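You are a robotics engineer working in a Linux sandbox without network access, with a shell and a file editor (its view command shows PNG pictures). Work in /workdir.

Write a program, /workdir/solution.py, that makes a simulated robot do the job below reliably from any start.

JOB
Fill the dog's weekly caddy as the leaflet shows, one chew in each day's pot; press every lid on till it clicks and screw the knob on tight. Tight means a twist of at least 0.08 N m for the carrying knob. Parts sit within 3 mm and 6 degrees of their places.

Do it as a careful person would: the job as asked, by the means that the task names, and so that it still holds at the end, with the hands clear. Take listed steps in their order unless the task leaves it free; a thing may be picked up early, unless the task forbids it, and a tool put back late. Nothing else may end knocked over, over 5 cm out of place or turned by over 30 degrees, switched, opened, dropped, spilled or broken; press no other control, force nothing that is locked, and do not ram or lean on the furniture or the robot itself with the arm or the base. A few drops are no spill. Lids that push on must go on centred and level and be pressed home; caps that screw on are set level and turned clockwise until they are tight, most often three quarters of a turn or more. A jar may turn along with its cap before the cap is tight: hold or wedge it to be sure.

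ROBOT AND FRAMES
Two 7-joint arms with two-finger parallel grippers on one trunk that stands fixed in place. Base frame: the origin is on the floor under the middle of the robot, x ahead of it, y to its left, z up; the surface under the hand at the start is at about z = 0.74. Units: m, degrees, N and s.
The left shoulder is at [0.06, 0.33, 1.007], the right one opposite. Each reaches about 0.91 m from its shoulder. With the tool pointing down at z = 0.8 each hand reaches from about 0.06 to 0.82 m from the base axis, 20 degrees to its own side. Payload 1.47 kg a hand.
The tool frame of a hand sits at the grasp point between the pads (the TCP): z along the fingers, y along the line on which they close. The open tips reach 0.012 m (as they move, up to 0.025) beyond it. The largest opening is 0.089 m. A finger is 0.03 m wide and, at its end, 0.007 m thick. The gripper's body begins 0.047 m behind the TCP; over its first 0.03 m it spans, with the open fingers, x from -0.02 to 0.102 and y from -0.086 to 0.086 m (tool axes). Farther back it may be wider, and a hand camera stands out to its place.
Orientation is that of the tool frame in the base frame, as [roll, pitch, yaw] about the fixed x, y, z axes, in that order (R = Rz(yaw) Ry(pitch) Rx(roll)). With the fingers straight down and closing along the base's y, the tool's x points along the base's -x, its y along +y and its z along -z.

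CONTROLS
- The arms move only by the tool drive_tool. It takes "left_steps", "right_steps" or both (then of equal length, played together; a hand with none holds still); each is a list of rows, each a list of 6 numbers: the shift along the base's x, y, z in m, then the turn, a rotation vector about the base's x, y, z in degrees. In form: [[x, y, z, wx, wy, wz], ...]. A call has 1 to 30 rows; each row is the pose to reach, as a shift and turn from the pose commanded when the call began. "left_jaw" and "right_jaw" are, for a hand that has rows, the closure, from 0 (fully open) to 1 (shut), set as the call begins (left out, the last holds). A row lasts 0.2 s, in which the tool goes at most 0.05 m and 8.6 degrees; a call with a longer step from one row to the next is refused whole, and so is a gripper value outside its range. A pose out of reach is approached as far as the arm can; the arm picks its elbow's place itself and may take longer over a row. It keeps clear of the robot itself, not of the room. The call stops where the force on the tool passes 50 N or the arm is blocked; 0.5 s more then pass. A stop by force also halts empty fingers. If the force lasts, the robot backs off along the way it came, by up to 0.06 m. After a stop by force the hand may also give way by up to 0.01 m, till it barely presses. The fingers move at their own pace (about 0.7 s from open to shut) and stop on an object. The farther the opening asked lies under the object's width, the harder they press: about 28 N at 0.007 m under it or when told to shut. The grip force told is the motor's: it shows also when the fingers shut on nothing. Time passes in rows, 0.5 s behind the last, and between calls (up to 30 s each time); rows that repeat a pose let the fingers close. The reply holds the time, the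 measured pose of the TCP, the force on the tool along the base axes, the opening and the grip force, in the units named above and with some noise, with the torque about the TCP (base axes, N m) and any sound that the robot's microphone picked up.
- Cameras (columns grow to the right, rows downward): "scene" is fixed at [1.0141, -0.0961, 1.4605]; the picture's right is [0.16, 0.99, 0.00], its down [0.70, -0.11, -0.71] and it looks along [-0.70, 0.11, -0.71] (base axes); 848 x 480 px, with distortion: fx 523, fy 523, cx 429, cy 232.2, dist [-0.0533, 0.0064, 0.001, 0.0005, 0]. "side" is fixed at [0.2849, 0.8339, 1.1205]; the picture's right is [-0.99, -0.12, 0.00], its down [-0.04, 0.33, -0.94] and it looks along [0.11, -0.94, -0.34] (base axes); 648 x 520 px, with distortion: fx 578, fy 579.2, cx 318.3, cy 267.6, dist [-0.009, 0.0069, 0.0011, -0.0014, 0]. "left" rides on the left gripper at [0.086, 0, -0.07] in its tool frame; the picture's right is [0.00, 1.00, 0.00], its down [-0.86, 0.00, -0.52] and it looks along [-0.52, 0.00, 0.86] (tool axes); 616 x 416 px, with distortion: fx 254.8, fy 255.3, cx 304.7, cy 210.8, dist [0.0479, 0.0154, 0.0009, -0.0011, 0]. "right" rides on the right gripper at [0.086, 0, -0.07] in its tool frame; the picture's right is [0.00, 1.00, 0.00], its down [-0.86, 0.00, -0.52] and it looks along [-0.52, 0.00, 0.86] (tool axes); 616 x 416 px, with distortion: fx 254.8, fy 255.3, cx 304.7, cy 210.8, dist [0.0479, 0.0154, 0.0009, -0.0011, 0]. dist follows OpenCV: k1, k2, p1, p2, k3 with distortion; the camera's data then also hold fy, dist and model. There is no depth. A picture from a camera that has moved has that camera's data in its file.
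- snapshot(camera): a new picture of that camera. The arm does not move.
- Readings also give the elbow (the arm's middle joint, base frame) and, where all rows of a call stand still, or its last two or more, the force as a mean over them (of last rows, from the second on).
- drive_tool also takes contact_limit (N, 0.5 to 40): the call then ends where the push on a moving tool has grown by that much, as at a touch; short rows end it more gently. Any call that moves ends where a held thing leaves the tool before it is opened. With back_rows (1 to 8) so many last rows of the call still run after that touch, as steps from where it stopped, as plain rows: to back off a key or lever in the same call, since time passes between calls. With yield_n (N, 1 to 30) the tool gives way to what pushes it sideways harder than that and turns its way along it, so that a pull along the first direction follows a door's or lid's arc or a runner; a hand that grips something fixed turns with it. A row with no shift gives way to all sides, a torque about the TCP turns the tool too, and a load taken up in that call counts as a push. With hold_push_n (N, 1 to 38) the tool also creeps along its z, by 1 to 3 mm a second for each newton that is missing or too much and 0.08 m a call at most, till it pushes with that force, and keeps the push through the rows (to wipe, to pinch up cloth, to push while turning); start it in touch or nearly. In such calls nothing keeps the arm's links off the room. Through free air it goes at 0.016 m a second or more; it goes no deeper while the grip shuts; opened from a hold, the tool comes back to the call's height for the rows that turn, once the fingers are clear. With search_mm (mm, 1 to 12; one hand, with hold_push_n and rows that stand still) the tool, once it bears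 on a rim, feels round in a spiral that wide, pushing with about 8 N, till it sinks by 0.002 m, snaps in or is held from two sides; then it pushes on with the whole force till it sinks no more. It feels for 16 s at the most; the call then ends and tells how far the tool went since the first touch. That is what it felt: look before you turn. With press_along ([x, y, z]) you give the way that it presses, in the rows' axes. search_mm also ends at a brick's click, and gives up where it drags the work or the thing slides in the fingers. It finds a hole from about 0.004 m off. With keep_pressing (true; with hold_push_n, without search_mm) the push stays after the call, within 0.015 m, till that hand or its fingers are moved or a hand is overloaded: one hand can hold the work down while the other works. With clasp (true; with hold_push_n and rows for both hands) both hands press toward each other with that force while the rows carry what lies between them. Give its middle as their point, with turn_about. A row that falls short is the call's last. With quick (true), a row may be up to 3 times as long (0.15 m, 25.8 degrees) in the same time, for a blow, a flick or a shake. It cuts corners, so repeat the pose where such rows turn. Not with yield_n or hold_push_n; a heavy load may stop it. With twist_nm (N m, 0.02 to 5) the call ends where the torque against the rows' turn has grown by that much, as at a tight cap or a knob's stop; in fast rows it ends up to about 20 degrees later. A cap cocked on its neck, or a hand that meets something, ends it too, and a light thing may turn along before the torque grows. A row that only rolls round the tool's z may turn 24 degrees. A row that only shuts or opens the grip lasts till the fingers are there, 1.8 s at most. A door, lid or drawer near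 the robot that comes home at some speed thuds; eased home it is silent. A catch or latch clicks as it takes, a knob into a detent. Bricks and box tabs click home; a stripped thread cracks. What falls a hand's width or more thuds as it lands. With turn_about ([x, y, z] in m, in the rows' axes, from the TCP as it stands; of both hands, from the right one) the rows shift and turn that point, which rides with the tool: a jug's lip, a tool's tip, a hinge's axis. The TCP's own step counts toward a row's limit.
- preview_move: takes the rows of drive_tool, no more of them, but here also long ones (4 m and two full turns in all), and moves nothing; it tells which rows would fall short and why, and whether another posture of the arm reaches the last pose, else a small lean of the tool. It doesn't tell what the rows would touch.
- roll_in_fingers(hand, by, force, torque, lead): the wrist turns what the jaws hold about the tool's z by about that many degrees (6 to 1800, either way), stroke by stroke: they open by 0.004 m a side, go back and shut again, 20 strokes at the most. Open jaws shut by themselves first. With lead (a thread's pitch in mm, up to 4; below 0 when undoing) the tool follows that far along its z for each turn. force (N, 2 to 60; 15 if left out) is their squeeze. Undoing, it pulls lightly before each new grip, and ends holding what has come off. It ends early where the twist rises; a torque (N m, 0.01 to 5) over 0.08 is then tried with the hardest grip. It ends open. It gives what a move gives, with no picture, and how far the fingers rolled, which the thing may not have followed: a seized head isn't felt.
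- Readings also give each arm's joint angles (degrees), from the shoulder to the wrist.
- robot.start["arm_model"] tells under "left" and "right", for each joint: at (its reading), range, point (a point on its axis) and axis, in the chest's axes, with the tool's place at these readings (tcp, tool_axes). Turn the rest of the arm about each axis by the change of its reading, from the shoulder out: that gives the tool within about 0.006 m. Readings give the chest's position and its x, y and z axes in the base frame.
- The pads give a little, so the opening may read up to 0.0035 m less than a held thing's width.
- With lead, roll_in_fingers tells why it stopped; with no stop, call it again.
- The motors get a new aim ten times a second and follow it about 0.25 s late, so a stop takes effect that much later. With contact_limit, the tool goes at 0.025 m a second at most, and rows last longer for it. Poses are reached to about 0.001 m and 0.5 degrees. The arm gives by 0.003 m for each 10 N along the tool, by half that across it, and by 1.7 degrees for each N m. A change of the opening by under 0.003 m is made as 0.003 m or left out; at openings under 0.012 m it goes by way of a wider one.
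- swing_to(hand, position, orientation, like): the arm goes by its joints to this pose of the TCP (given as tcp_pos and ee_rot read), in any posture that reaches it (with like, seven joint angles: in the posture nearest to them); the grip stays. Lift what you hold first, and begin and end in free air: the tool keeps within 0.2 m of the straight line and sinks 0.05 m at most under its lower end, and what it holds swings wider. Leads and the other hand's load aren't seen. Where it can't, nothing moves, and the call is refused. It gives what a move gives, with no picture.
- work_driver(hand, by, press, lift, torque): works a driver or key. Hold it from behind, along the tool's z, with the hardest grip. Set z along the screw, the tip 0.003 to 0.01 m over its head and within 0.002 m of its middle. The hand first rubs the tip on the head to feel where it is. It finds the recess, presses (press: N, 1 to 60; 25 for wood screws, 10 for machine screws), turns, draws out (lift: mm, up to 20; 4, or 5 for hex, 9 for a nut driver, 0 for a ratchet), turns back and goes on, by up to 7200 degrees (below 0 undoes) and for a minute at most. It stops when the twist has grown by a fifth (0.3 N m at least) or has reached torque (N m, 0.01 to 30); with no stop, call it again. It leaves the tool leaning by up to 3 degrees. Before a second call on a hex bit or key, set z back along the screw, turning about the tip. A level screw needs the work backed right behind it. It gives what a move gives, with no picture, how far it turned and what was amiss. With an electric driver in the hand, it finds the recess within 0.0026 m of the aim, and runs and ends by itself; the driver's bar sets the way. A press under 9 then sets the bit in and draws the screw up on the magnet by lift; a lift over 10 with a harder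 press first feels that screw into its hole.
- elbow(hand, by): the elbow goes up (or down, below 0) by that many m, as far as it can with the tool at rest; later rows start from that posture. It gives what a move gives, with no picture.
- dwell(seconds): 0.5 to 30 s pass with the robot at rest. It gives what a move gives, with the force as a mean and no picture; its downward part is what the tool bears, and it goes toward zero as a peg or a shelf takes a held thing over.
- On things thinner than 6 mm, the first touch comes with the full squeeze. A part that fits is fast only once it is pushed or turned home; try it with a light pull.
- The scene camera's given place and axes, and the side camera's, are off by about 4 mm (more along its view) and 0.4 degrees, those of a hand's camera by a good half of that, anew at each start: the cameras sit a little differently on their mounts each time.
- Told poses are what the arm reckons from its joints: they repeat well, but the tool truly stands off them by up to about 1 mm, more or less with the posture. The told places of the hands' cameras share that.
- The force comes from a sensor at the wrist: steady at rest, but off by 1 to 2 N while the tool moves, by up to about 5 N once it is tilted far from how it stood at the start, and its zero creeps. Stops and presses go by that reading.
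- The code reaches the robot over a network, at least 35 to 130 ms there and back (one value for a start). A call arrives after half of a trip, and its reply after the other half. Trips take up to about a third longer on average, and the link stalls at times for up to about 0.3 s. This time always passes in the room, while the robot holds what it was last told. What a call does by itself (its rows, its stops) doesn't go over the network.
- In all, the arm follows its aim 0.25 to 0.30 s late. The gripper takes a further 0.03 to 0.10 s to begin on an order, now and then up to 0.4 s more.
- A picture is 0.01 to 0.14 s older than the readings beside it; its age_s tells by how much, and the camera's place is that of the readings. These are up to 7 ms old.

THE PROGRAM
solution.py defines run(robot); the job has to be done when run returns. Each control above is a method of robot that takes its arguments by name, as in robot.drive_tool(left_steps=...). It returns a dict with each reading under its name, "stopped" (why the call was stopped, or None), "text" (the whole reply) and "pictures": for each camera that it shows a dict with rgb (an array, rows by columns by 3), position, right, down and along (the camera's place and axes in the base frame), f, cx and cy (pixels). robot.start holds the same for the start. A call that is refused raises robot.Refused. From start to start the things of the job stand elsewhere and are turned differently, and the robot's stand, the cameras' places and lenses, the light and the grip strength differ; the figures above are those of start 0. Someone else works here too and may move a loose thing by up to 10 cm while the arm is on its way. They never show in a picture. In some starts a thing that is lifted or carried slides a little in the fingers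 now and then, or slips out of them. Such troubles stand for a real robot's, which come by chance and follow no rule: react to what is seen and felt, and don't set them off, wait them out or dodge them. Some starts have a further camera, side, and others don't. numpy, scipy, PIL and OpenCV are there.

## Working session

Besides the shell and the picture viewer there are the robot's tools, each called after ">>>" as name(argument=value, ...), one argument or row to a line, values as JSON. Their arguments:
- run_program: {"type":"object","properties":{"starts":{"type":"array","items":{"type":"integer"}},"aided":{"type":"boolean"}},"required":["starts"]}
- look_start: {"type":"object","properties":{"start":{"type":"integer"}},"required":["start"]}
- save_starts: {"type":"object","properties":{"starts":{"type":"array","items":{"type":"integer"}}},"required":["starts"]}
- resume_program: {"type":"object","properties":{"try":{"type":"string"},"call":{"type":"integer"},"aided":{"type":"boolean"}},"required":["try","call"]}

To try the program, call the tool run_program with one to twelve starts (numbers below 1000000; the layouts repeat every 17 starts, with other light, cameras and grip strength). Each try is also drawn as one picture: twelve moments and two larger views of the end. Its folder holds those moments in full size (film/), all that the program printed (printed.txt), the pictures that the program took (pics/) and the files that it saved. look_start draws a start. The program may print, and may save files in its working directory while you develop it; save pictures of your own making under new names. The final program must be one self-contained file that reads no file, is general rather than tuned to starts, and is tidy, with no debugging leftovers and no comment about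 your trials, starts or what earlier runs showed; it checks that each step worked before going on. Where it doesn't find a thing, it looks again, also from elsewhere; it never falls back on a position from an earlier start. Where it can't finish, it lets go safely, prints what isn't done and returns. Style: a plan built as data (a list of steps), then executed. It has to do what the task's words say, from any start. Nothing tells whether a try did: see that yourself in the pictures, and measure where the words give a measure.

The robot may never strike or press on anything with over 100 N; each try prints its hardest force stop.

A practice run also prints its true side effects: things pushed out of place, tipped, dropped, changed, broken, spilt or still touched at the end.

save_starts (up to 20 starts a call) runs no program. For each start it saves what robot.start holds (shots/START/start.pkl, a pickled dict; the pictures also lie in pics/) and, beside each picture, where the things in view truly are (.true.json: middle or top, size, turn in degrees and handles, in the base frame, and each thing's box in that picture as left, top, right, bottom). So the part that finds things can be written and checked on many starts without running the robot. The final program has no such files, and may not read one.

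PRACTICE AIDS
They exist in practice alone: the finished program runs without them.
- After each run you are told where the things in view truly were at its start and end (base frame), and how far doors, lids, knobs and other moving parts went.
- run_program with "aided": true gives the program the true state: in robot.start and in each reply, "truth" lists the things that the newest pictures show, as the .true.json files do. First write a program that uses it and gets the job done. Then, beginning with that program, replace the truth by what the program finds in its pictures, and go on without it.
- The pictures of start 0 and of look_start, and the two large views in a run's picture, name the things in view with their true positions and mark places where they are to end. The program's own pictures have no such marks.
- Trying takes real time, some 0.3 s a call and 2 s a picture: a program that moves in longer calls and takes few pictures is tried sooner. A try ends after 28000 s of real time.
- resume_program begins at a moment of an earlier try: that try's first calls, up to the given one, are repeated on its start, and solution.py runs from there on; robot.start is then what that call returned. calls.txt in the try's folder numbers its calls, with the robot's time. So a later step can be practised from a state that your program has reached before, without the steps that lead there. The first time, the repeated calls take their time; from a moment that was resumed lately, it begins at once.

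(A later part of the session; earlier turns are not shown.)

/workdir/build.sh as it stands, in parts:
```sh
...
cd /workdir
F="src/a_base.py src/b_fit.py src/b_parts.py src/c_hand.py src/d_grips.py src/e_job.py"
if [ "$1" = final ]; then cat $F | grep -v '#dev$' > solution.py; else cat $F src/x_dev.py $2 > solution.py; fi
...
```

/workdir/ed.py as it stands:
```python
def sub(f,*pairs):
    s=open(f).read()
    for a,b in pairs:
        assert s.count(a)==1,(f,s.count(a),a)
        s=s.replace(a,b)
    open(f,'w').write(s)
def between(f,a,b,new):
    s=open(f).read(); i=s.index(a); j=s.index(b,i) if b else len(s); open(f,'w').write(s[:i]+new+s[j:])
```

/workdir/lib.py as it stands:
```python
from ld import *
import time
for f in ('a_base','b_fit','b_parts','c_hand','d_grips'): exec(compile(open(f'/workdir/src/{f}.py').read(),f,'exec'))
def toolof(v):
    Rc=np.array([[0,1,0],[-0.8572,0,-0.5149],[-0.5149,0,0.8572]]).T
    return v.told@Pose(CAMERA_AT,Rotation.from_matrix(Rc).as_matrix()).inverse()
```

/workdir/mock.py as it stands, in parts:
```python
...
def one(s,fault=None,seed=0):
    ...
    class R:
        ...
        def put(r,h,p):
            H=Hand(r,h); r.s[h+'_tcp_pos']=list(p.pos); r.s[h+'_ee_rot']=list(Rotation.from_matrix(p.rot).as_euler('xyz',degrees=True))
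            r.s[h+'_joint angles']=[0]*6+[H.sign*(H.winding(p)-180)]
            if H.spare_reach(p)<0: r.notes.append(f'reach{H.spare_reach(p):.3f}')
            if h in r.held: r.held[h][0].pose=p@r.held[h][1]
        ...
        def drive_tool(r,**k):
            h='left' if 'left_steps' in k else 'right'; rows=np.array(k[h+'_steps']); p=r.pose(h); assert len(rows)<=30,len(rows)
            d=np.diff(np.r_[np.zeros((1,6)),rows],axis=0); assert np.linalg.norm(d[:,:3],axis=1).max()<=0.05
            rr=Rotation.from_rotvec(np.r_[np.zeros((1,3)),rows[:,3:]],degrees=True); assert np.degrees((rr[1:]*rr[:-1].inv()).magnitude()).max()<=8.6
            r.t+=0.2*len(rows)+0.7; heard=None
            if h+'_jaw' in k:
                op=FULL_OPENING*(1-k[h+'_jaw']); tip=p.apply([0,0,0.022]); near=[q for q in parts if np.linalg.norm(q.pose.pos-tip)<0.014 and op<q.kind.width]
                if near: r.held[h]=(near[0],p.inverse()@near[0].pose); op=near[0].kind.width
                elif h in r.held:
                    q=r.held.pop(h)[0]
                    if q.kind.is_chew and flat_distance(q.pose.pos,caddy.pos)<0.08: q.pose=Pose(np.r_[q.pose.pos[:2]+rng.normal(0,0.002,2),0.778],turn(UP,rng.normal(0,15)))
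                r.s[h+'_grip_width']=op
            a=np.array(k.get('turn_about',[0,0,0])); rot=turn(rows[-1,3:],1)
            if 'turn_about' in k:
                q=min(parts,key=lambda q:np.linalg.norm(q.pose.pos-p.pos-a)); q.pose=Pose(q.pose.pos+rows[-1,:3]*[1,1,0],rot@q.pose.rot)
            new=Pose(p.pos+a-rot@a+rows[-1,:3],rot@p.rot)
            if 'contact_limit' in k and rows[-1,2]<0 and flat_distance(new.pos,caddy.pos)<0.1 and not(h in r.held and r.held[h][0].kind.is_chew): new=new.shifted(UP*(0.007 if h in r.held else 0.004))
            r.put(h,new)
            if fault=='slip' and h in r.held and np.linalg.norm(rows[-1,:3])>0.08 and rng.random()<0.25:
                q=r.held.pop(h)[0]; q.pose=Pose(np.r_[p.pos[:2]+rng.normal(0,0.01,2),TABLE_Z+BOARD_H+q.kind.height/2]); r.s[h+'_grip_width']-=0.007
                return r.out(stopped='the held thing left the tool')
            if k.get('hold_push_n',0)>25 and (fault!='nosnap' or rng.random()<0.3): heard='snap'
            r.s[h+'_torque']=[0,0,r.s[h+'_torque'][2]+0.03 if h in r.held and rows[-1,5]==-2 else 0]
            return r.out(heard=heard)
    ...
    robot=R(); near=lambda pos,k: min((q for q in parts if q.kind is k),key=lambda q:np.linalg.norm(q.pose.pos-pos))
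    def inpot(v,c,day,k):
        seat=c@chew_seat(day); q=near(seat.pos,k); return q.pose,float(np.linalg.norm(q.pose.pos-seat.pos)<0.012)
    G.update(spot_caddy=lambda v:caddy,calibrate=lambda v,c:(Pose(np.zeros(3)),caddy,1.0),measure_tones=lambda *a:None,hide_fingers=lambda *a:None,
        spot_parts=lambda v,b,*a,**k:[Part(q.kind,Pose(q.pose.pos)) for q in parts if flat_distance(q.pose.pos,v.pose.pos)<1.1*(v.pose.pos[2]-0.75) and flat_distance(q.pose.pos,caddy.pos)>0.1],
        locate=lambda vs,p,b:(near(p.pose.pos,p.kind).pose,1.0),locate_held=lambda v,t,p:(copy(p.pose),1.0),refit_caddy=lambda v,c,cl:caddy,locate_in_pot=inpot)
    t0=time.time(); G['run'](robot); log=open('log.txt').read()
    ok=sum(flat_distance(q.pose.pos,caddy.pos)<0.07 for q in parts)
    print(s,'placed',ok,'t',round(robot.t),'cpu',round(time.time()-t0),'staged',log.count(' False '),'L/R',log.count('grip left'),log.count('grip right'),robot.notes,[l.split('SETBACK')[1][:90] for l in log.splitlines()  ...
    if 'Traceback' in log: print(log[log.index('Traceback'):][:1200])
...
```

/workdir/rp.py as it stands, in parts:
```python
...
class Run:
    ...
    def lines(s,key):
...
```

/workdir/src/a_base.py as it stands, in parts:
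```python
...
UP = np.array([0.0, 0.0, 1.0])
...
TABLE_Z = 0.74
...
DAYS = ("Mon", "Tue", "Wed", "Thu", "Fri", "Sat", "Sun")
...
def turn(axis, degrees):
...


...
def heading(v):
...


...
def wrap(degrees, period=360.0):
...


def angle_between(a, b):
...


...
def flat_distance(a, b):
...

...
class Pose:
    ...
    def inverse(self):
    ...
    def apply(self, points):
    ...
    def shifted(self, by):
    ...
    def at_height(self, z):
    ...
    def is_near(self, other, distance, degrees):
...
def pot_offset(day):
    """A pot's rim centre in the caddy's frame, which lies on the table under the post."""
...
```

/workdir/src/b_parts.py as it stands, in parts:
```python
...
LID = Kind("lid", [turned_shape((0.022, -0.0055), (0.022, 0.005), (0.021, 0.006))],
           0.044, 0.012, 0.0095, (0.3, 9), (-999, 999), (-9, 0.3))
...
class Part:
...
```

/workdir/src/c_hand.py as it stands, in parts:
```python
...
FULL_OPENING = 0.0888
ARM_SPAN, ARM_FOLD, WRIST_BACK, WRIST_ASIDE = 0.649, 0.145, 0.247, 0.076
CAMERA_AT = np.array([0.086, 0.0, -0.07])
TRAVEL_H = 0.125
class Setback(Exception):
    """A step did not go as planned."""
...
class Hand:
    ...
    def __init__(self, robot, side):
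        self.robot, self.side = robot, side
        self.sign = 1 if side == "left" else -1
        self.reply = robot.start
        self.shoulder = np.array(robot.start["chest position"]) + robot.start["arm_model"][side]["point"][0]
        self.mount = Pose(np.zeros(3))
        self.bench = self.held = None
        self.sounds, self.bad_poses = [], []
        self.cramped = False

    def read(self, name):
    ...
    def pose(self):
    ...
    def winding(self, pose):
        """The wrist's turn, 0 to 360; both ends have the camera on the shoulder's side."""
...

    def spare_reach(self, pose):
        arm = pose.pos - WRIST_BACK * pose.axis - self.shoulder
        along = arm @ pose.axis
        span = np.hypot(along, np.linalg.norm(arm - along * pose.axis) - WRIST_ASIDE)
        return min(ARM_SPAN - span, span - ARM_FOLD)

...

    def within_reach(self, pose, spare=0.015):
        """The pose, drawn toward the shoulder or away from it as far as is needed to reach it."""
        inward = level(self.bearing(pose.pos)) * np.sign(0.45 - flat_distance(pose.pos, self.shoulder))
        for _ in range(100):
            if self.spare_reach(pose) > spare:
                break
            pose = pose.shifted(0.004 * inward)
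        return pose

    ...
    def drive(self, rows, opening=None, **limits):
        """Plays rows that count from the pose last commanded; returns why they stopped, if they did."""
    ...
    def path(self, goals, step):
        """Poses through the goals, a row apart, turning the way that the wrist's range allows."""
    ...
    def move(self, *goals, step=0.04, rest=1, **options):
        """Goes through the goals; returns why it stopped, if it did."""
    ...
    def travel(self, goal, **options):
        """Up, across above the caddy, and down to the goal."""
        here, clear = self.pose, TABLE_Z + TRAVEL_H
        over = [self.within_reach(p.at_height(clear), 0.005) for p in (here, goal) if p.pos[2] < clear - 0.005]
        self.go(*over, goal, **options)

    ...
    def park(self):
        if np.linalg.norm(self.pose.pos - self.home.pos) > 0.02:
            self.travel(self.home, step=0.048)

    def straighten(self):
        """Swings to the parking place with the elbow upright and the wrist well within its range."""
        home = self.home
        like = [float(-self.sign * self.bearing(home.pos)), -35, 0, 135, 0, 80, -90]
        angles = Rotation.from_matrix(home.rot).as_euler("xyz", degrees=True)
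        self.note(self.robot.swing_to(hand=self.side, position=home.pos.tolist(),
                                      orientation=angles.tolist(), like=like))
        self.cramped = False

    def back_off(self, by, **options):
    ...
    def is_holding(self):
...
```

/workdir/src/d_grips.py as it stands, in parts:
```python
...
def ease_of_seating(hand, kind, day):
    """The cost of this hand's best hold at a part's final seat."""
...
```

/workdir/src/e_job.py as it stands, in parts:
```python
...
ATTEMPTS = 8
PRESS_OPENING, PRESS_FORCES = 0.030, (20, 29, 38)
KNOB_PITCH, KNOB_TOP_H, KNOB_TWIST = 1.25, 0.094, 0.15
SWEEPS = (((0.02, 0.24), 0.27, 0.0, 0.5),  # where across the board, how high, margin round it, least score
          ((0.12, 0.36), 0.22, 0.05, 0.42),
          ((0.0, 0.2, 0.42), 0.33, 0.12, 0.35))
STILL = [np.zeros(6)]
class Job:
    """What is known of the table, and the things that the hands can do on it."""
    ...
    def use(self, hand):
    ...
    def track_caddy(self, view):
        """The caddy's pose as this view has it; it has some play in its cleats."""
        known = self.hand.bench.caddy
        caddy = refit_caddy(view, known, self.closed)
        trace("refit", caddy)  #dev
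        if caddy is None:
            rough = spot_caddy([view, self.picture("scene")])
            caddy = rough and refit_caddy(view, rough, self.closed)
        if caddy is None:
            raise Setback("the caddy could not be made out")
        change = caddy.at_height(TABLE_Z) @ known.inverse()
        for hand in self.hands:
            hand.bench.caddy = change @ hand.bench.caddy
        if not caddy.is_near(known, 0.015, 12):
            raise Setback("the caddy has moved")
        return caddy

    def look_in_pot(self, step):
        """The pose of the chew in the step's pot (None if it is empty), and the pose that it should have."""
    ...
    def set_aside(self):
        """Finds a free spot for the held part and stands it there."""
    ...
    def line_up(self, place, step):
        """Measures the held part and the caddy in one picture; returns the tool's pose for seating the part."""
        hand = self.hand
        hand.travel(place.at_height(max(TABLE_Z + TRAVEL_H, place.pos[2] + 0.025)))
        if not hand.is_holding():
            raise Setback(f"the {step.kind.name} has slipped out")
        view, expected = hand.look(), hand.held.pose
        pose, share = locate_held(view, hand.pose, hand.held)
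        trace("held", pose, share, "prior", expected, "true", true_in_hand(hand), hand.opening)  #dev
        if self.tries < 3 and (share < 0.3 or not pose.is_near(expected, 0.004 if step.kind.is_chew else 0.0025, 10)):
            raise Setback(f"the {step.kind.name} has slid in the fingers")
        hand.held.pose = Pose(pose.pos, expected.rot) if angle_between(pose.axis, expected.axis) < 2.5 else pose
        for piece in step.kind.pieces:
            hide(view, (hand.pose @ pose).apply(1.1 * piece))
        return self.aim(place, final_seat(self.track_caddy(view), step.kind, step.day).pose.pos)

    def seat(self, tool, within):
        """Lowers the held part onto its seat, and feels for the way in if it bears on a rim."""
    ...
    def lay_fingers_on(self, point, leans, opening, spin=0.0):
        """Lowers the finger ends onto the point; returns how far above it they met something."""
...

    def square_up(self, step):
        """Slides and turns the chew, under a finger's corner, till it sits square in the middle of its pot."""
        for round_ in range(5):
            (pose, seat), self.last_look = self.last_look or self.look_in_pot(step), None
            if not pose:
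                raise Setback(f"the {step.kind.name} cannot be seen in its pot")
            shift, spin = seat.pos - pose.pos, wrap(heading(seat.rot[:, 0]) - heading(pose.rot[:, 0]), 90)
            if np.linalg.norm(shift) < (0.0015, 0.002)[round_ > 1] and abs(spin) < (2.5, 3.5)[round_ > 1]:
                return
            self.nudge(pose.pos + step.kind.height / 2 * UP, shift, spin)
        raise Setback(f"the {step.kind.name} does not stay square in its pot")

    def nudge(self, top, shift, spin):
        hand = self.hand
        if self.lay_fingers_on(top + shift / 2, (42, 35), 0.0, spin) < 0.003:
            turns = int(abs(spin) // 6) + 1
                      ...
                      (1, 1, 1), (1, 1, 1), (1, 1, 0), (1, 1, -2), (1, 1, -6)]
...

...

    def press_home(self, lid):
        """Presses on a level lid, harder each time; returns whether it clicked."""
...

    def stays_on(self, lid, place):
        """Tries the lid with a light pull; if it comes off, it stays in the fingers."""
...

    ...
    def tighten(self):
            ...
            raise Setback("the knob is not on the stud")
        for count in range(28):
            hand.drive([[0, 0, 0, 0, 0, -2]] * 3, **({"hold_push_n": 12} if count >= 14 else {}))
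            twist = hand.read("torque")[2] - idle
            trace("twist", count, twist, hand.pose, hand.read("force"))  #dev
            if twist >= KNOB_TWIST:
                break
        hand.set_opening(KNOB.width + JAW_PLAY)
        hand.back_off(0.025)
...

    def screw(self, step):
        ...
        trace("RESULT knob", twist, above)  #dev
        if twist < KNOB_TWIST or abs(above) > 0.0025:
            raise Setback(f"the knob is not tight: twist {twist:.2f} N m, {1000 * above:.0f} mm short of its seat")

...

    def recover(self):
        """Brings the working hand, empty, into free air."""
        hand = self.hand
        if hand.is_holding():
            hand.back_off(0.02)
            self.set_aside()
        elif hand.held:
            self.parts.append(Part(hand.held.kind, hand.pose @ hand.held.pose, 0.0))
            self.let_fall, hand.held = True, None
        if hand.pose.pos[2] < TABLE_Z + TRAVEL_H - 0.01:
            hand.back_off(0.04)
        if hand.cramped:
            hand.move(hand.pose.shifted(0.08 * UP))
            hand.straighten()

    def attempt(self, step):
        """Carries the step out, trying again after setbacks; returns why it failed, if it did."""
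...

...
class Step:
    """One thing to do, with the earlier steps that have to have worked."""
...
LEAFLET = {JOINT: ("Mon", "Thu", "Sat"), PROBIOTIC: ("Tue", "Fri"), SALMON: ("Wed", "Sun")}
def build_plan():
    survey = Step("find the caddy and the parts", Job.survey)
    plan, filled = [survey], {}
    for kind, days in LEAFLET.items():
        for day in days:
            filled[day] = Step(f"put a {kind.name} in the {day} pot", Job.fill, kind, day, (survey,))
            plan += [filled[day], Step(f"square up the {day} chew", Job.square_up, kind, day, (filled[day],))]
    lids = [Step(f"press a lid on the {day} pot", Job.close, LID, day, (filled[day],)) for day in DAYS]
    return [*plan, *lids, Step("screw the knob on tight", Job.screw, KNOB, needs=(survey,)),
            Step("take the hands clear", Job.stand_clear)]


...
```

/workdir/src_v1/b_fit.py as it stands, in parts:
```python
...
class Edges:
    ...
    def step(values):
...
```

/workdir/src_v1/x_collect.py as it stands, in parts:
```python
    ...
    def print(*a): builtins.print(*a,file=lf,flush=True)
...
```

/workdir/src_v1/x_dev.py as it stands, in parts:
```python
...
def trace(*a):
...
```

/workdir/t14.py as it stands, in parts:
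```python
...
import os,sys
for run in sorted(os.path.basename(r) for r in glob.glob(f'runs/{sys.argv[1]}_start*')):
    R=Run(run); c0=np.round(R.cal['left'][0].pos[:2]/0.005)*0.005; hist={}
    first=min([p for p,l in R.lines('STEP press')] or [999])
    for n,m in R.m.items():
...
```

```bash
cd /workdir && cat > t16.py <<'E'
from rp import *
import sys,os
# largest change of a chew relative to the mean of the others, between pictures
for run in sorted(os.path.basename(r) for r in glob.glob(f'runs/{sys.argv[1]}_start*')):
    R=Run(run); c0=np.round(R.cal['left'][0].pos[:2]/0.005)*0.005; prev={}; out=[]
    first=min([p for p,l in R.lines('STEP press')] or [999])
    for n,m in R.m.items():
        if n<first: continue
        cur={}
        for d in DAYS:
            for t in m['truth']:
                off=np.array(t['centre'][:2])-c0-pot_offset(d)[:2]
                if np.linalg.norm(off)<0.01 and t['name'].endswith('chew'): cur[d]=off*1000
        ch={d:np.round(cur[d]-prev[d]).astype(int).tolist() for d in cur if d in prev}
        if any(np.abs(v).sum()>=2 for v in ch.values()): out.append(f"   p{n} {[l.split(']')[1][:32] for p,l in R.lines('STEP') if p<n][-1]} {ch}".replace(' ',''))
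        prev.update(cur)
    print(run); print('\n'.join(out)) if out else 0
E
python3 t16.py 013; sed -n '/STEP press a lid on the Sat/,/STEP press a lid on the Sun/p' runs/013_start22/log.txt | grep -E "touch|laid|press |refit" | cut -c1-150;  awk '$1>=283 && $1<=290' runs/013_start11/replies.txt | cut -c1-230
```

```text
013_start11
p65STEPpressalidontheSunpot{'Mon':[1,1],'Tue':[0,0],'Wed':[0,1],'Thu':[0,0],'Fri':[0,0],'Sat':[1,1],'Sun':[2,2]}
013_start12
p53STEPpressalidontheThupot{'Mon':[0,-1],'Tue':[1,-1],'Wed':[1,-1],'Thu':[0,-1],'Fri':[0,-1],'Sat':[0,-1],'Sun':[1,-1]}
013_start14
013_start17
013_start20
p62STEPpressalidontheFripot{'Mon':[1,1],'Tue':[0,0],'Wed':[0,0],'Thu':[0,0],'Fri':[0,0],'Sat':[0,0],'Sun':[0,0]}
p65STEPpressalidontheSatpot{'Mon':[-1,0],'Tue':[-1,1],'Wed':[-2,1],'Thu':[-1,1],'Fri':[-1,1],'Sat':[-1,1],'Sun':[-1,1]}
013_start22
p64STEPpressalidontheFripot{'Mon':[-1,1],'Tue':[0,0],'Wed':[0,-1],'Thu':[0,-2],'Fri':[-1,-1],'Sat':[-1,0],'Sun':[-1,0]}
p70STEPpressalidontheSunpot{'Mon':[1,1],'Tue':[0,0],'Wed':[0,0],'Thu':[0,0],'Fri':[0,0],'Sat':[1,1],'Sun':[2,2]}
013_start23
013_start36
p67STEPpressalidontheSatpot{'Mon':[-1,-1],'Tue':[-1,-1],'Wed':[-1,-1],'Thu':[-1,0],'Fri':[-1,-1],'Sat':[-1,-1],'Sun':[-1,-1]}
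013_start7
013_start9
p49STEPpressalidontheTuepot{'Mon':[1,-1],'Tue':[0,-1],'Wed':[0,0],'Thu':[0,0],'Fri':[0,0],'Sat':[0,0],'Sun':[0,-1]}
[289 467s p66] STEP press a lid on the Sat pot
[300 485s p69] refit <[493.3, -120.8, 740.2] ax[0.0, 0.0] h-0.5>
[302 488s p69] touch [0.2, 0.0, -0.1] [0.6 0.3 0.1] []
[306 494s p69] laid <[507.1, -183.3, 822.1] ax[0.0, 0.0] h-154.0> [-0.2, -0.4, 1.2] [0.3 -0.2 0.6] [16.9 73 72 60.5 -66.3 83.1 -80.8]
[307 497s p69] press 20 <[508.3, -185.1, 820.6] ax[-0.2, -0.1] h-154.2> [-1.2 1.7 20.6] 0.0374 [] None
[308 498s p69] press 29 <[507.9, -184.9, 820.9] ax[0.1, 0.0] h-153.9> [-0.2 2.1 28.9] 0.0301 [snap] None
[309 500s p69] STEP press a lid on the Sun pot
283 drive_tool right {'contact_limit': 5} [0.5099, -0.0827, 0.8118] [-179.9, -3.0, 13.1] [-0.8, 0.9, 0.8] [-0.13, 0.01, 0.0] 0.044 16.8 [-93.5, -37.5, 117.9, 118.0, 44.6, 48.5, -14.2] stopped in row 7 (right hand): the force on th
284 drive_tool right {'right_jaw': 0.4144144144144145} [0.5099, -0.0827, 0.8117] [-179.9, -3.0, 13.1] [0.0, 1.0, 0.2] [-0.16, 0.02, 0.0] 0.052 0.0 [-93.5, -37.5, 117.9, 118.0, 44.6, 48.5, -14.2] None None
285 drive_tool right {} [0.5094, -0.0827, 0.8299] [-179.9, -3.1, 13.1] [0.0, 0.9, -0.2] [-0.15, 0.01, -0.01] 0.052 0.0 [-91.5, -35.9, 115.2, 117.9, 42.6, 50.2, -13.0] None None
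286 drive_tool right {'right_jaw': 0.6621621621621622} [0.5096, -0.0824, 0.8343] [179.8, 0.2, 13.7] [0.2, 0.9, -0.3] [-0.14, 0.04, 0.01] 0.03 0.1 [-93.6, -37.2, 115.5, 114.3, 41.1, 55.8, -12.7] None None
287 drive_tool right {'contact_limit': 5} [0.5098, -0.0822, 0.8237] [179.8, 0.2, 13.6] [0.0, 0.6, 0.9] [-0.12, 0.02, 0.0] 0.03 0.1 [-94.5, -38.2, 116.7, 114.5, 42.4, 54.8, -13.4] stopped in row 6 (right hand): the force on the too
288 drive_tool right {'hold_push_n': 20, 'press_along': [0, 0, -1], 'yield_n': 2} [0.5101, -0.0823, 0.8224] [-179.9, -0.4, 13.8] [-2.5, -0.5, 19.3] [-0.17, 0.14, -0.01] 0.0304 8.8 [-94.4, -38.2, 116.8, 115.0, 43.0, 53.9, -14.0] No
289 drive_tool right {'hold_push_n': 29, 'press_along': [0, 0, -1], 'yield_n': 2} [0.5103, -0.0822, 0.8217] [-179.7, -0.5, 13.7] [-1.1, 0.5, 27.0] [-0.19, 0.13, 0.01] 0.028 4.5 [-94.4, -38.2, 116.8, 115.2, 43.4, 53.7, -14.2] None 
290 drive_tool right {} [0.504, -0.0836, 0.8342] [180.0, 0.5, 13.7] [0.1, 0.9, -0.1] [-0.13, 0.02, -0.01] 0.03 0.1 [-92.5, -36.8, 114.6, 115.4, 41.3, 55.9, -13.0] stopped in row 4 (right hand): the held thing left the tool; the co
```

```bash
cd /workdir && grep -l "left the tool" runs/*/log.txt | tr '\n' ' '; echo; for f in $(grep -l "left the tool" runs/0{09,10,11,13}*/replies.txt); do grep -B1 "left the tool" $f | awk -v f=$f '{print}' | grep -B1 -E "\] 0\.0(1[0-9]|2[0-9]|3[0-9])[0-9]* (0|0\.[0-9]+|[0-9.]+) \[.*left the tool" | sed -E 's/\[[^]]*\] (stopped|None)/\1/' | cut -c1-190 | sed "s|^|${f:5:11} |"; done | grep -v "^.*--$" | head -50
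```

```text
runs/009_start2/log.txt runs/013_start11/log.txt runs/013_start12/log.txt runs/013_start14/log.txt runs/013_start17/log.txt runs/013_start20/log.txt runs/013_start22/log.txt runs/013_start23/log.txt runs/013_start36/log.txt runs/013_start9/log.txt 
009_start2/ 336 drive_tool left {} [0.3526, 0.3742, 0.7846] [175.8, -42.3, 77.8] [0.9, -0.4, 0.0] [0.01, 0.09, 0.12] 0.0336 22.6 None None
009_start2/ 337 drive_tool left {} [0.3562, 0.3465, 0.8654] [-178.3, -21.5, 71.3] [1.1, -0.3, 0.4] [0.03, 0.13, 0.06] 0.0264 0.0 stopped in row 7 (left hand): the held thing left the tool; the commanded
013_start11 200 drive_tool left {'hold_push_n': 20, 'press_along': [0, 0, -1], 'yield_n': 2} [0.4548, 0.0302, 0.821] [-179.8, 0.1, -142.3] [1.0, -0.1, 13.9] [-0.12, -0.06, 0.06] 0.0316 2.5 None snap
013_start11 201 drive_tool left {} [0.4515, 0.0325, 0.8317] [179.7, -0.2, -142.0] [0.0, 0.1, -0.1] [-0.01, 0.0, 0.01] 0.0288 0.2 stopped in row 3 (left hand): the held thing left the tool; the commanded
013_start11 220 drive_tool right {'hold_push_n': 20, 'press_along': [0, 0, -1], 'yield_n': 2} [0.5091, 0.0434, 0.8211] [-179.8, -0.1, -20.3] [-0.7, 0.1, 16.6] [-0.08, 0.13, 0.01] 0.034 4.5 None snap
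013_start11 221 drive_tool right {} [0.5058, 0.0416, 0.8354] [179.6, 0.0, -20.3] [0.4, 1.0, 0.0] [-0.15, 0.06, -0.01] 0.0304 0.1 stopped in row 4 (right hand): the held thing left the tool; the commande
013_start11 316 drive_tool right {} [0.5871, -0.167, 0.8075] [179.9, 0.2, 120.1] [0.1, 0.8, -0.5] [-0.14, 0.03, 0.0] 0.0336 16.7 None None
013_start11 317 drive_tool right {} [0.5542, -0.1139, 0.8698] [179.9, 0.1, 125.8] [0.3, 1.2, -0.1] [-0.18, 0.05, -0.01] 0.0264 0.1 stopped in row 4 (right hand): the held thing left the tool; the comman
013_start12 179 drive_tool left {'hold_push_n': 29, 'press_along': [0, 0, -1], 'yield_n': 2} [0.5351, 0.0298, 0.8213] [179.4, -0.2, -92.2] [0.6, 0.1, 26.7] [0.09, 0.01, -0.01] 0.0287 4.7 None snap
013_start12 180 drive_tool left {} [0.5279, 0.0328, 0.8292] [178.6, 0.7, -92.3] [0.5, -0.3, -0.3] [0.05, 0.08, 0.01] 0.0308 0.1 stopped in row 4 (left hand): the held thing left the tool; the commanded 
013_start12 218 drive_tool right {'hold_push_n': 29, 'press_along': [0, 0, -1], 'yield_n': 2} [0.6104, 0.0931, 0.8212] [179.7, -0.2, -7.5] [-2.5, -1.3, 28.6] [-0.13, 0.11, 0.04] 0.0328 5.4 None snap
013_start12 219 drive_tool right {} [0.6061, 0.0888, 0.8268] [178.9, 0.7, -7.4] [-0.2, -0.3, 0.2] [0.04, -0.03, 0.0] 0.0299 0.1 stopped in row 4 (right hand): the held thing left the tool; the commanded
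013_start12 237 drive_tool right {'hold_push_n': 29, 'press_along': [0, 0, -1], 'yield_n': 2} [0.66, 0.0682, 0.8226] [-179.5, -7.2, 62.6] [-1.1, -1.2, 27.1] [-0.17, 0.23, 0.04] 0.032 4.8 None snap
013_start12 238 drive_tool right {} [0.6552, 0.0646, 0.8272] [-179.0, -6.2, 62.7] [-0.4, -0.4, 0.1] [0.07, -0.04, 0.01] 0.0296 0.0 stopped in row 4 (right hand): the held thing left the tool; the comman
013_start12 256 drive_tool right {'hold_push_n': 29, 'press_along': [0, 0, -1], 'yield_n': 2} [0.6548, 0.002, 0.8213] [180.0, -0.2, 59.0] [-2.5, -1.9, 26.9] [0.0, 0.13, -0.04] 0.0328 5.2 None snap
013_start12 257 drive_tool right {} [0.6493, -0.0012, 0.8277] [-179.4, 0.9, 59.2] [-0.1, -0.6, -0.2] [0.1, 0.0, 0.01] 0.0299 0.0 stopped in row 4 (right hand): the held thing left the tool; the commande
013_start12 293 drive_tool right {'hold_push_n': 29, 'press_along': [0, 0, -1], 'yield_n': 2} [0.5583, -0.0185, 0.8216] [-179.6, 0.0, 137.1] [-0.3, -0.4, 25.5] [0.07, -0.03, 0.01] 0.0284 0.2 None snap
013_start12 294 drive_tool right {} [0.5527, -0.0235, 0.8263] [-178.2, -0.3, 137.1] [-0.6, -0.4, -0.6] [0.06, -0.09, 0.01] 0.0304 0.0 stopped in row 4 (right hand): the held thing left the tool; the com
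013_start14 194 drive_tool right {'hold_push_n': 20, 'press_along': [0, 0, -1], 'yield_n': 2} [0.5332, 0.031, 0.8222] [-180.0, 0.0, 97.2] [-1.2, -2.3, 17.1] [0.01, 0.09, -0.02] 0.0252 3.1 None snap
013_start14 195 drive_tool right {} [0.5307, 0.028, 0.8343] [-179.5, 0.2, 97.2] [0.2, -0.4, -0.1] [0.06, 0.05, 0.0] 0.0244 0.0 stopped in row 4 (right hand): the held thing left the tool; the commanded 
013_start14 231 drive_tool right {'hold_push_n': 29, 'press_along': [0, 0, -1], 'yield_n': 2} [0.6113, 0.0933, 0.8223] [-179.9, -0.3, -7.5] [-1.5, -2.0, 27.1] [-0.04, 0.17, 0.02] 0.0288 3.7 None snap
013_start14 232 drive_tool right {} [0.6057, 0.0895, 0.8273] [179.1, 0.9, -7.4] [0.4, -0.9, -1.0] [0.13, 0.08, -0.01] 0.0305 0.1 stopped in row 4 (right hand): the held thing left the tool; the commande
013_start14 250 drive_tool right {'hold_push_n': 29, 'press_along': [0, 0, -1], 'yield_n': 2} [0.6617, 0.0699, 0.8235] [-179.8, -7.4, 62.9] [-2.5, -1.4, 28.6] [-0.2, 0.36, -0.04] 0.0288 4.5 None snap
013_start14 251 drive_tool right {} [0.6573, 0.0669, 0.8278] [-179.3, -6.2, 63.2] [0.1, -0.6, -0.5] [0.11, 0.03, 0.0] 0.0305 0.1 stopped in row 4 (right hand): the held thing left the tool; the commande
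013_start17 199 drive_tool right {'hold_push_n': 29, 'press_along': [0, 0, -1], 'yield_n': 2} [0.4562, 0.0818, 0.822] [179.6, 0.1, 30.7] [-3.0, -4.4, 29.5] [0.01, 0.16, -0.04] 0.0281 6.6 None snap
013_start17 200 drive_tool right {} [0.4524, 0.0766, 0.83] [179.4, 0.7, 30.7] [0.1, 0.1, 0.0] [0.0, 0.04, -0.03] 0.0305 0.0 stopped in row 4 (right hand): the held thing left the tool; the commanded pos
013_start17 255 drive_tool right {'hold_push_n': 29, 'press_along': [0, 0, -1], 'yield_n': 2} [0.555, 0.0026, 0.8215] [-179.9, -0.4, 64.0] [-0.5, -0.2, 26.4] [-0.06, 0.12, 0.0] 0.0283 3.7 None snap
013_start17 256 drive_tool right {} [0.5491, -0.0012, 0.8321] [-179.1, 0.8, 64.0] [0.1, -0.1, 0.0] [0.03, 0.02, -0.03] 0.0305 0.0 stopped in row 4 (right hand): the held thing left the tool; the command
013_start17 291 drive_tool right {'hold_push_n': 20, 'press_along': [0, 0, -1], 'yield_n': 2} [0.4578, -0.0192, 0.821] [179.8, -0.2, 143.0] [-0.2, -0.9, 16.2] [-0.04, 0.01, -0.01] 0.0319 2.1 None snap
013_start17 292 drive_tool right {} [0.4544, -0.0214, 0.8316] [-179.5, -0.2, 143.1] [0.0, 0.0, -0.4] [0.03, 0.0, -0.02] 0.0295 0.2 stopped in row 3 (right hand): the held thing left the tool; the comman
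013_start17 301 drive_tool left {} [0.5233, 0.2531, 0.8078] [179.9, 0.0, -104.7] [0.4, 0.4, -0.8] [-0.07, 0.06, -0.01] 0.0331 16.2 None None
013_start17 302 drive_tool left {} [0.5124, 0.1696, 0.8688] [179.5, 0.0, -116.5] [0.7, 0.4, -0.5] [-0.05, 0.07, -0.01] 0.0228 0.1 stopped in row 5 (left hand): the held thing left the tool; the commande
013_start20 291 drive_tool right {'hold_push_n': 20, 'press_along': [0, 0, -1], 'yield_n': 2} [0.5529, -0.1488, 0.821] [179.9, -0.2, 65.4] [-0.8, -0.1, 15.5] [0.01, -0.04, 0.0] 0.0323 4.7 None snap
013_start20 292 drive_tool right {} [0.5495, -0.1499, 0.831] [-179.7, 0.0, 65.5] [-0.1, -0.3, 0.2] [0.06, -0.02, 0.01] 0.0304 0.0 stopped in row 3 (right hand): the held thing left the tool; the command
013_start22 288 drive_tool right {'hold_push_n': 29, 'press_along': [0, 0, -1], 'yield_n': 2} [0.5532, -0.1488, 0.8212] [-179.8, 0.0, 65.2] [-1.0, -0.3, 26.5] [0.05, 0.08, -0.02] 0.0273 3.5 None snap
013_start22 289 drive_tool right {} [0.5458, -0.1513, 0.8297] [-179.1, 1.0, 65.3] [0.0, 0.1, -0.4] [0.01, 0.0, -0.02] 0.0304 0.0 stopped in row 4 (right hand): the held thing left the tool; the commande
013_start22 308 drive_tool left {'hold_push_n': 29, 'press_along': [0, 0, -1], 'yield_n': 2} [0.5079, -0.1849, 0.8209] [-180.0, 0.1, -153.9] [-0.2, 2.1, 28.9] [0.26, 0.09, -0.04] 0.0301 4.8 None snap
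013_start22 309 drive_tool left {} [0.5056, -0.1813, 0.8293] [179.0, -0.2, -154.1] [0.7, -0.4, -0.4] [0.08, 0.1, -0.03] 0.0301 0.0 stopped in row 4 (left hand): the held thing left the tool; the command
013_start23 240 drive_tool right {'hold_push_n': 20, 'press_along': [0, 0, -1], 'yield_n': 2} [0.6709, 0.042, 0.8238] [-180.0, -7.7, -13.0] [-2.6, -1.7, 17.5] [0.02, 0.32, 0.03] 0.0288 8.1 None snap
013_start23 241 drive_tool right {} [0.668, 0.0394, 0.8319] [179.4, -7.5, -12.9] [-0.2, -0.4, 0.6] [0.06, 0.01, 0.02] 0.0299 0.0 stopped in row 4 (right hand): the held thing left the tool; the commande
013_start23 260 drive_tool left {'hold_push_n': 29, 'press_along': [0, 0, -1], 'yield_n': 2} [0.7141, 0.0017, 0.822] [-179.8, -8.0, -26.8] [0.2, 0.2, 26.6] [0.14, 0.33, 0.03] 0.0299 4.9 None snap
013_start23 261 drive_tool left {} [0.708, 0.0054, 0.825] [-179.9, -6.5, -26.7] [0.5, 0.4, 0.6] [-0.06, 0.08, -0.01] 0.0304 0.1 stopped in row 4 (left hand): the held thing left the tool; the commanded 
013_start36 213 drive_tool right {'hold_push_n': 29, 'press_along': [0, 0, -1], 'yield_n': 2} [0.4584, 0.0292, 0.8205] [-179.7, -0.1, 42.1] [-0.3, -1.5, 25.6] [-0.01, 0.02, 0.04] 0.0335 5.5 None snap
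013_start36 214 drive_tool right {} [0.452, 0.0264, 0.8308] [-179.6, 0.7, 42.2] [0.7, 0.5, -0.1] [-0.05, 0.08, 0.01] 0.0296 0.0 stopped in row 4 (right hand): the held thing left the tool; the commanded
013_start36 279 drive_tool left {'hold_push_n': 29, 'press_along': [0, 0, -1], 'yield_n': 2} [0.5546, 0.0061, 0.8209] [179.9, -0.4, -63.2] [-2.1, 0.3, 27.5] [0.16, 0.24, 0.01] 0.0281 4.7 None snap
013_start36 280 drive_tool left {} [0.5487, 0.0108, 0.829] [179.3, 0.7, -63.3] [0.3, -0.6, 0.2] [0.1, 0.04, 0.0] 0.0296 0.1 stopped in row 4 (left hand): the held thing left the tool; the commanded pose
013_start36 318 drive_tool right {'hold_push_n': 20, 'press_along': [0, 0, -1], 'yield_n': 2} [0.5094, -0.0827, 0.8202] [-179.8, 0.0, 14.1] [-1.8, -1.2, 19.2] [-0.08, 0.18, -0.03] 0.03 7.9 None snap
013_start36 319 drive_tool right {} [0.5071, -0.0856, 0.8296] [179.8, 0.4, 13.6] [0.3, -0.2, -0.2] [0.04, 0.03, -0.01] 0.0304 0.6 stopped in row 3 (right hand): the held thing left the tool; the command
013_start9/ 246 drive_tool right {'hold_push_n': 20, 'press_along': [0, 0, -1], 'yield_n': 2} [0.6044, 0.0092, 0.8218] [179.8, 0.1, 121.9] [-1.0, -0.9, 17.0] [-0.06, 0.07, 0.02] 0.0259 1.8 None snap
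013_start9/ 247 drive_tool right {} [0.6017, 0.007, 0.8305] [-179.5, 0.2, 121.9] [0.0, 0.1, -0.2] [0.01, 0.0, 0.0] 0.0297 0.1 stopped in row 4 (right hand): the held thing left the tool; the commanded p
```

```bash
cd /workdir
python3 - <<'E'
from ed import *
sub('src/c_hand.py',
("ARM_SPAN, ARM_FOLD, WRIST_BACK, WRIST_ASIDE = 0.649, 0.145, 0.247, 0.076\n",
 "UPPER_ARM, FOREARM, FOREARM_KINK, WRIST_BACK, WRIST_ASIDE = 0.2977, 0.3512, 12.75, 0.247, 0.076\nARM_SPAN, ARM_FOLD = UPPER_ARM + FOREARM, 0.145\n"),
("""        self.mount = Pose(np.zeros(3))
""","""        self.other_shoulder = self.shoulder * [1, -1, 1]
        self.mount = Pose(np.zeros(3))
"""))
between('src/c_hand.py','    def spare_reach(self, pose):','    def within_reach','''    def stretch(self, pose):
        """The distance from the shoulder to the wrist, and the wrist's bend with the elbow up."""
        arm = pose.pos - WRIST_BACK * pose.axis - self.shoulder
        along = arm @ pose.axis
        across = np.linalg.norm(arm - along * pose.axis) - WRIST_ASIDE
        span = np.hypot(along, across)
        slope = np.arccos(np.clip((span ** 2 + FOREARM ** 2 - UPPER_ARM ** 2) / (2 * span * FOREARM), -1, 1))
        return span, np.degrees(np.arctan2(across, along) - slope) - FOREARM_KINK

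    def spare_reach(self, pose):
        span = self.stretch(pose)[0]
        crowding = flat_distance(pose.apply([[0, 0, -WRIST_BACK], CAMERA_AT]), self.other_shoulder) - [0.15, 0.11]
        return min(ARM_SPAN - span, span - ARM_FOLD, *crowding)

    def can_reach(self, pose, spare=0.012):
        return self.spare_reach(pose) > spare and 25 <= self.winding(pose) <= 335

    def strain(self, pose):
        """A cost for poses near the end of the reach, with a straight wrist, or like one that went wrong."""
        wrist = pose.pos - WRIST_BACK * pose.axis
        alike = sum(pose.is_near(bad, 0.06, 14) + (np.linalg.norm(bad.pos - WRIST_BACK * bad.axis - wrist) < 0.04)
                    for bad in self.bad_poses)
        return 60 * max(0, 0.03 - self.spare_reach(pose)) + 0.15 * max(0, 24 - self.stretch(pose)[1]) + alike

    @property
    def is_flipped(self):
        """Whether the wrist has turned over, which shortens the reach."""
        angles = self.read("joint angles")
        return abs(angles[4]) > 110 or angles[5] < 0

''')
sub('src/c_hand.py',
('''        """Swings to the parking place with the elbow upright and the wrist well within its range."""
        home = self.home
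''','''        """Goes to the parking place and there swings the elbow upright and the wrist well within its range."""
        here, home = self.pose, self.home
        self.move(here.at_height(max(here.pos[2], home.pos[2] - 0.08)), Pose(home.pos, here.rot), step=0.048)
'''),
('''        here, clear = self.pose, TABLE_Z + TRAVEL_H
''','''        if self.is_flipped and angle_between(self.pose.axis, -UP) < 15:
            self.straighten()
        here, clear = self.pose, TABLE_Z + TRAVEL_H
'''),
('''            self.travel(self.home, step=0.048)
''','''            self.travel(self.home, step=0.048)
            if abs(self.read("joint angles")[2]) > 60:
                self.straighten()
'''))
sub('src/e_job.py',
('''        change = caddy.at_height(TABLE_Z) @ known.inverse()
        for hand in self.hands:
            hand.bench.caddy = change @ hand.bench.caddy
''','''        shift, spin = (caddy.pos - known.pos) * [1, 1, 0], heading(caddy.rot[:, 0]) - heading(known.rot[:, 0])
        for bench in (hand.bench for hand in self.hands):
            bench.caddy = Pose(bench.caddy.pos + shift, turn(UP, heading(bench.caddy.rot[:, 0]) + spin))
'''),
('''        if self.tries < 3 and (share < 0.3 or not pose.is_near(expected, 0.004 if step.kind.is_chew else 0.0025, 10)):
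            raise Setback(f"the {step.kind.name} has slid in the fingers")
        hand.held.pose = Pose(pose.pos, expected.rot) if angle_between(pose.axis, expected.axis) < 2.5 else pose
''','''        if share > 0.3 and pose.is_near(expected, 0.004 if step.kind.is_chew else 0.003, 8):
            hand.held.pose = Pose((pose.pos + expected.pos) / 2, expected.rot)
        elif self.tries < 3:
            raise Setback(f"the {step.kind.name} has slid in the fingers")
        elif share > 0.3:
            hand.held.pose = pose
'''),
("PRESS_OPENING, PRESS_FORCES = 0.030, (20, 29, 38)\nKNOB_PITCH, KNOB_TOP_H, KNOB_TWIST = 1.25, 0.094, 0.15\n",
 "PRESS_OPENING, PRESS_FORCES = 0.030, (20, 29, 38)\nKNOB_PITCH, KNOB_TOP_H = 1.25, 0.094\nTWIST_AIMED_AT, TWIST_ENOUGH = 0.18, 0.12\n"),
('''        for count in range(28):
            hand.drive([[0, 0, 0, 0, 0, -2]] * 3, **({"hold_push_n": 12} if count >= 14 else {}))
            twist = hand.read("torque")[2] - idle
            trace("twist", count, twist, hand.pose, hand.read("force"))  #dev
            if twist >= KNOB_TWIST:
                break
''','''        for count in range(22):
            hand.drive([[0, 0, 0, 0, 0, -1.5]] * 3, **({"hold_push_n": 12} if count >= 16 else {}))
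            twist = hand.read("torque")[2] - idle
            trace("twist", count, twist, hand.pose, hand.read("force"))  #dev
            if twist >= TWIST_AIMED_AT:
                break
'''),
("if twist < KNOB_TWIST or","if twist < TWIST_ENOUGH or"))
between('src/e_job.py','    def square_up(self, step):','    def nudge(self','''    def square_up(self, step, leeway=1.0):
        """Slides and turns the chew, under a finger's corner, till it sits square in the middle of its pot."""
        look, self.last_look = self.last_look, None
        if not look:
            self.use(min(self.hands, key=lambda h: ease_of_seating(h, step.kind, step.day) + 2 * (h is not self.hand)))
        for allowed in (leeway, max(leeway, 1.2), 1.6, 2, 2):
            (pose, seat), look = look or self.look_in_pot(step), None
            if not pose:
                raise Setback(f"the {step.kind.name} cannot be seen in its pot")
            shift, spin = seat.pos - pose.pos, wrap(heading(seat.rot[:, 0]) - heading(pose.rot[:, 0]), 90)
            if np.linalg.norm(shift) < 0.001 * allowed and abs(spin) < 1.5 + allowed:
                return
            self.nudge(pose.pos + step.kind.height / 2 * UP, shift, spin)
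        raise Setback(f"the {step.kind.name} does not stay square in its pot")

    def recheck(self, step):
        """Squares the chew again if pressing the other lids has jolted it."""
        self.square_up(step, 1.6)

''')
between('src/e_job.py','    def press_home(self, lid):','    def stays_on','''    def press(self, force):
        self.hand.drive(5 * STILL, hold_push_n=force, press_along=[0, 0, -1], yield_n=2)
        trace("press", force, self.hand.pose, self.hand.read("force"), self.hand.opening, self.hand.sounds)  #dev

    def press_home(self, lid):
        """Presses on a level lid, harder each time, and eases off; returns whether it clicked."""
        hand, top = self.hand, lid.pose.pos + LID.height / 2 * UP
        if abs(self.lay_fingers_on(top, (0, 8, -8, 16, -16), PRESS_OPENING)) < 0.0035:
            for force in PRESS_FORCES:
                if "snap" not in hand.sounds:
                    self.press(force)
            if "snap" not in hand.sounds:
                self.press(3)
                hand.shift(-0.024 * UP, 0.002, contact_limit=40)
                trace("press hard", hand.pose, hand.read("force"), hand.opening, hand.sounds, hand.reply["stopped"])  #dev
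            self.press(2)
        hand.move(hand.pose.shifted(0.02 * UP), step=0.007, rest=0)
        return "snap" in hand.sounds

''')
between('src/e_job.py','    def recover(self):','    def attempt','''    def recover(self):
        """Brings the working hand, empty, into free air."""
        hand = self.hand
        if hand.held and not hand.is_holding():
            self.parts.append(Part(hand.held.kind, hand.pose @ hand.held.pose, 0.0))
            self.let_fall, hand.held = True, None
        if hand.pose.pos[2] < TABLE_Z + TRAVEL_H - 0.01:
            hand.back_off(0.04)
        if hand.cramped:
            hand.straighten()
        if hand.held:
            self.set_aside()

''')
sub('src/e_job.py',
('''    plan, filled = [survey], {}
    for kind, days in LEAFLET.items():
        for day in days:
            filled[day] = Step(f"put a {kind.name} in the {day} pot", Job.fill, kind, day, (survey,))
            plan += [filled[day], Step(f"square up the {day} chew", Job.square_up, kind, day, (filled[day],))]
    lids = [Step(f"press a lid on the {day} pot", Job.close, LID, day, (filled[day],)) for day in DAYS]
    return [*plan, *lids, Step(''','''    fills = [Step(f"put a {kind.name} in the {day} pot", Job.fill, kind, day, (survey,))
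             for kind, days in LEAFLET.items() for day in days]
    plan = [survey]
    for fill in fills:
        plan += [fill, Step(f"square up the {fill.day} chew", Job.square_up, fill.kind, fill.day, (fill,))]
    for fill in sorted(fills, key=lambda step: DAYS.index(step.day)):
        plan += [Step(f"check the {fill.day} chew", Job.recheck, fill.kind, fill.day, (fill,)),
                 Step(f"press a lid on the {fill.day} pot", Job.close, LID, fill.day, (fill,))]
    return [*plan, Step('''))
sub('mock.py',("r.s[h+'_joint angles']=[0]*6+[H.sign*(H.winding(p)-180)]","r.s[h+'_joint angles']=[0]*5+[H.stretch(p)[1],H.sign*(H.winding(p)-180)]; r.minbend=min(getattr(r,'minbend',99),H.stretch(p)[1])"),
("rows[-1,5]==-2 else","rows[-1,5]==-1.5 else"),("robot.notes,[l","'bend',round(robot.minbend),robot.notes,[l"),
("UP*(0.007 if h in r.held else 0.004)","UP*(0.007 if h in r.held else 0.004)"))
E
./build.sh dev && timeout 570 python3 mock.py | cut -c1-250
```

```text
1609 solution.py
0 placed 15 t 758 cpu 3 staged 0 L/R 8 7 bend 0 [] []
1 placed 15 t 734 cpu 3 staged 0 L/R 8 7 bend 18 [] []
2 placed 15 t 779 cpu 4 staged 2 L/R 11 6 bend 22 [] []
3 placed 15 t 756 cpu 3 staged 0 L/R 6 9 bend 25 [] [" put a probiotic chew in the Fri pot Setback('the right hand has no way to grip the probio"]
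4 placed 15 t 738 cpu 4 staged 0 L/R 8 7 bend -1 [] []
5 placed 15 t 762 cpu 3 staged 1 L/R 8 8 bend 2 [] [" press a lid on the Sun pot Setback('the right hand has no way to grip the lid')"]
6 placed 15 t 755 cpu 3 staged 0 L/R 8 7 bend 25 [] []
7 placed 15 t 750 cpu 4 staged 0 L/R 3 12 bend 2 [] []
8 placed 15 t 741 cpu 3 staged 0 L/R 2 13 bend 23 [] []
9 placed 15 t 759 cpu 3 staged 1 L/R 9 7 bend 17 [] []
10 placed 15 t 712 cpu 3 staged 0 L/R 10 5 bend 25 [] []
11 placed 15 t 758 cpu 3 staged 1 L/R 9 7 bend 23 [] [" put a joint chew in the Sat pot Setback('the left hand has no way to grip the joint chew'"]
12 placed 15 t 722 cpu 3 staged 0 L/R 7 8 bend 25 [] []
13 placed 15 t 746 cpu 4 staged 0 L/R 4 11 bend -3 [] []
14 placed 15 t 726 cpu 3 staged 0 L/R 7 8 bend 25 [] []
15 placed 15 t 771 cpu 4 staged 1 L/R 4 12 bend 17 [] []
16 placed 15 t 729 cpu 4 staged 0 L/R 7 8 bend -9 [] []
```

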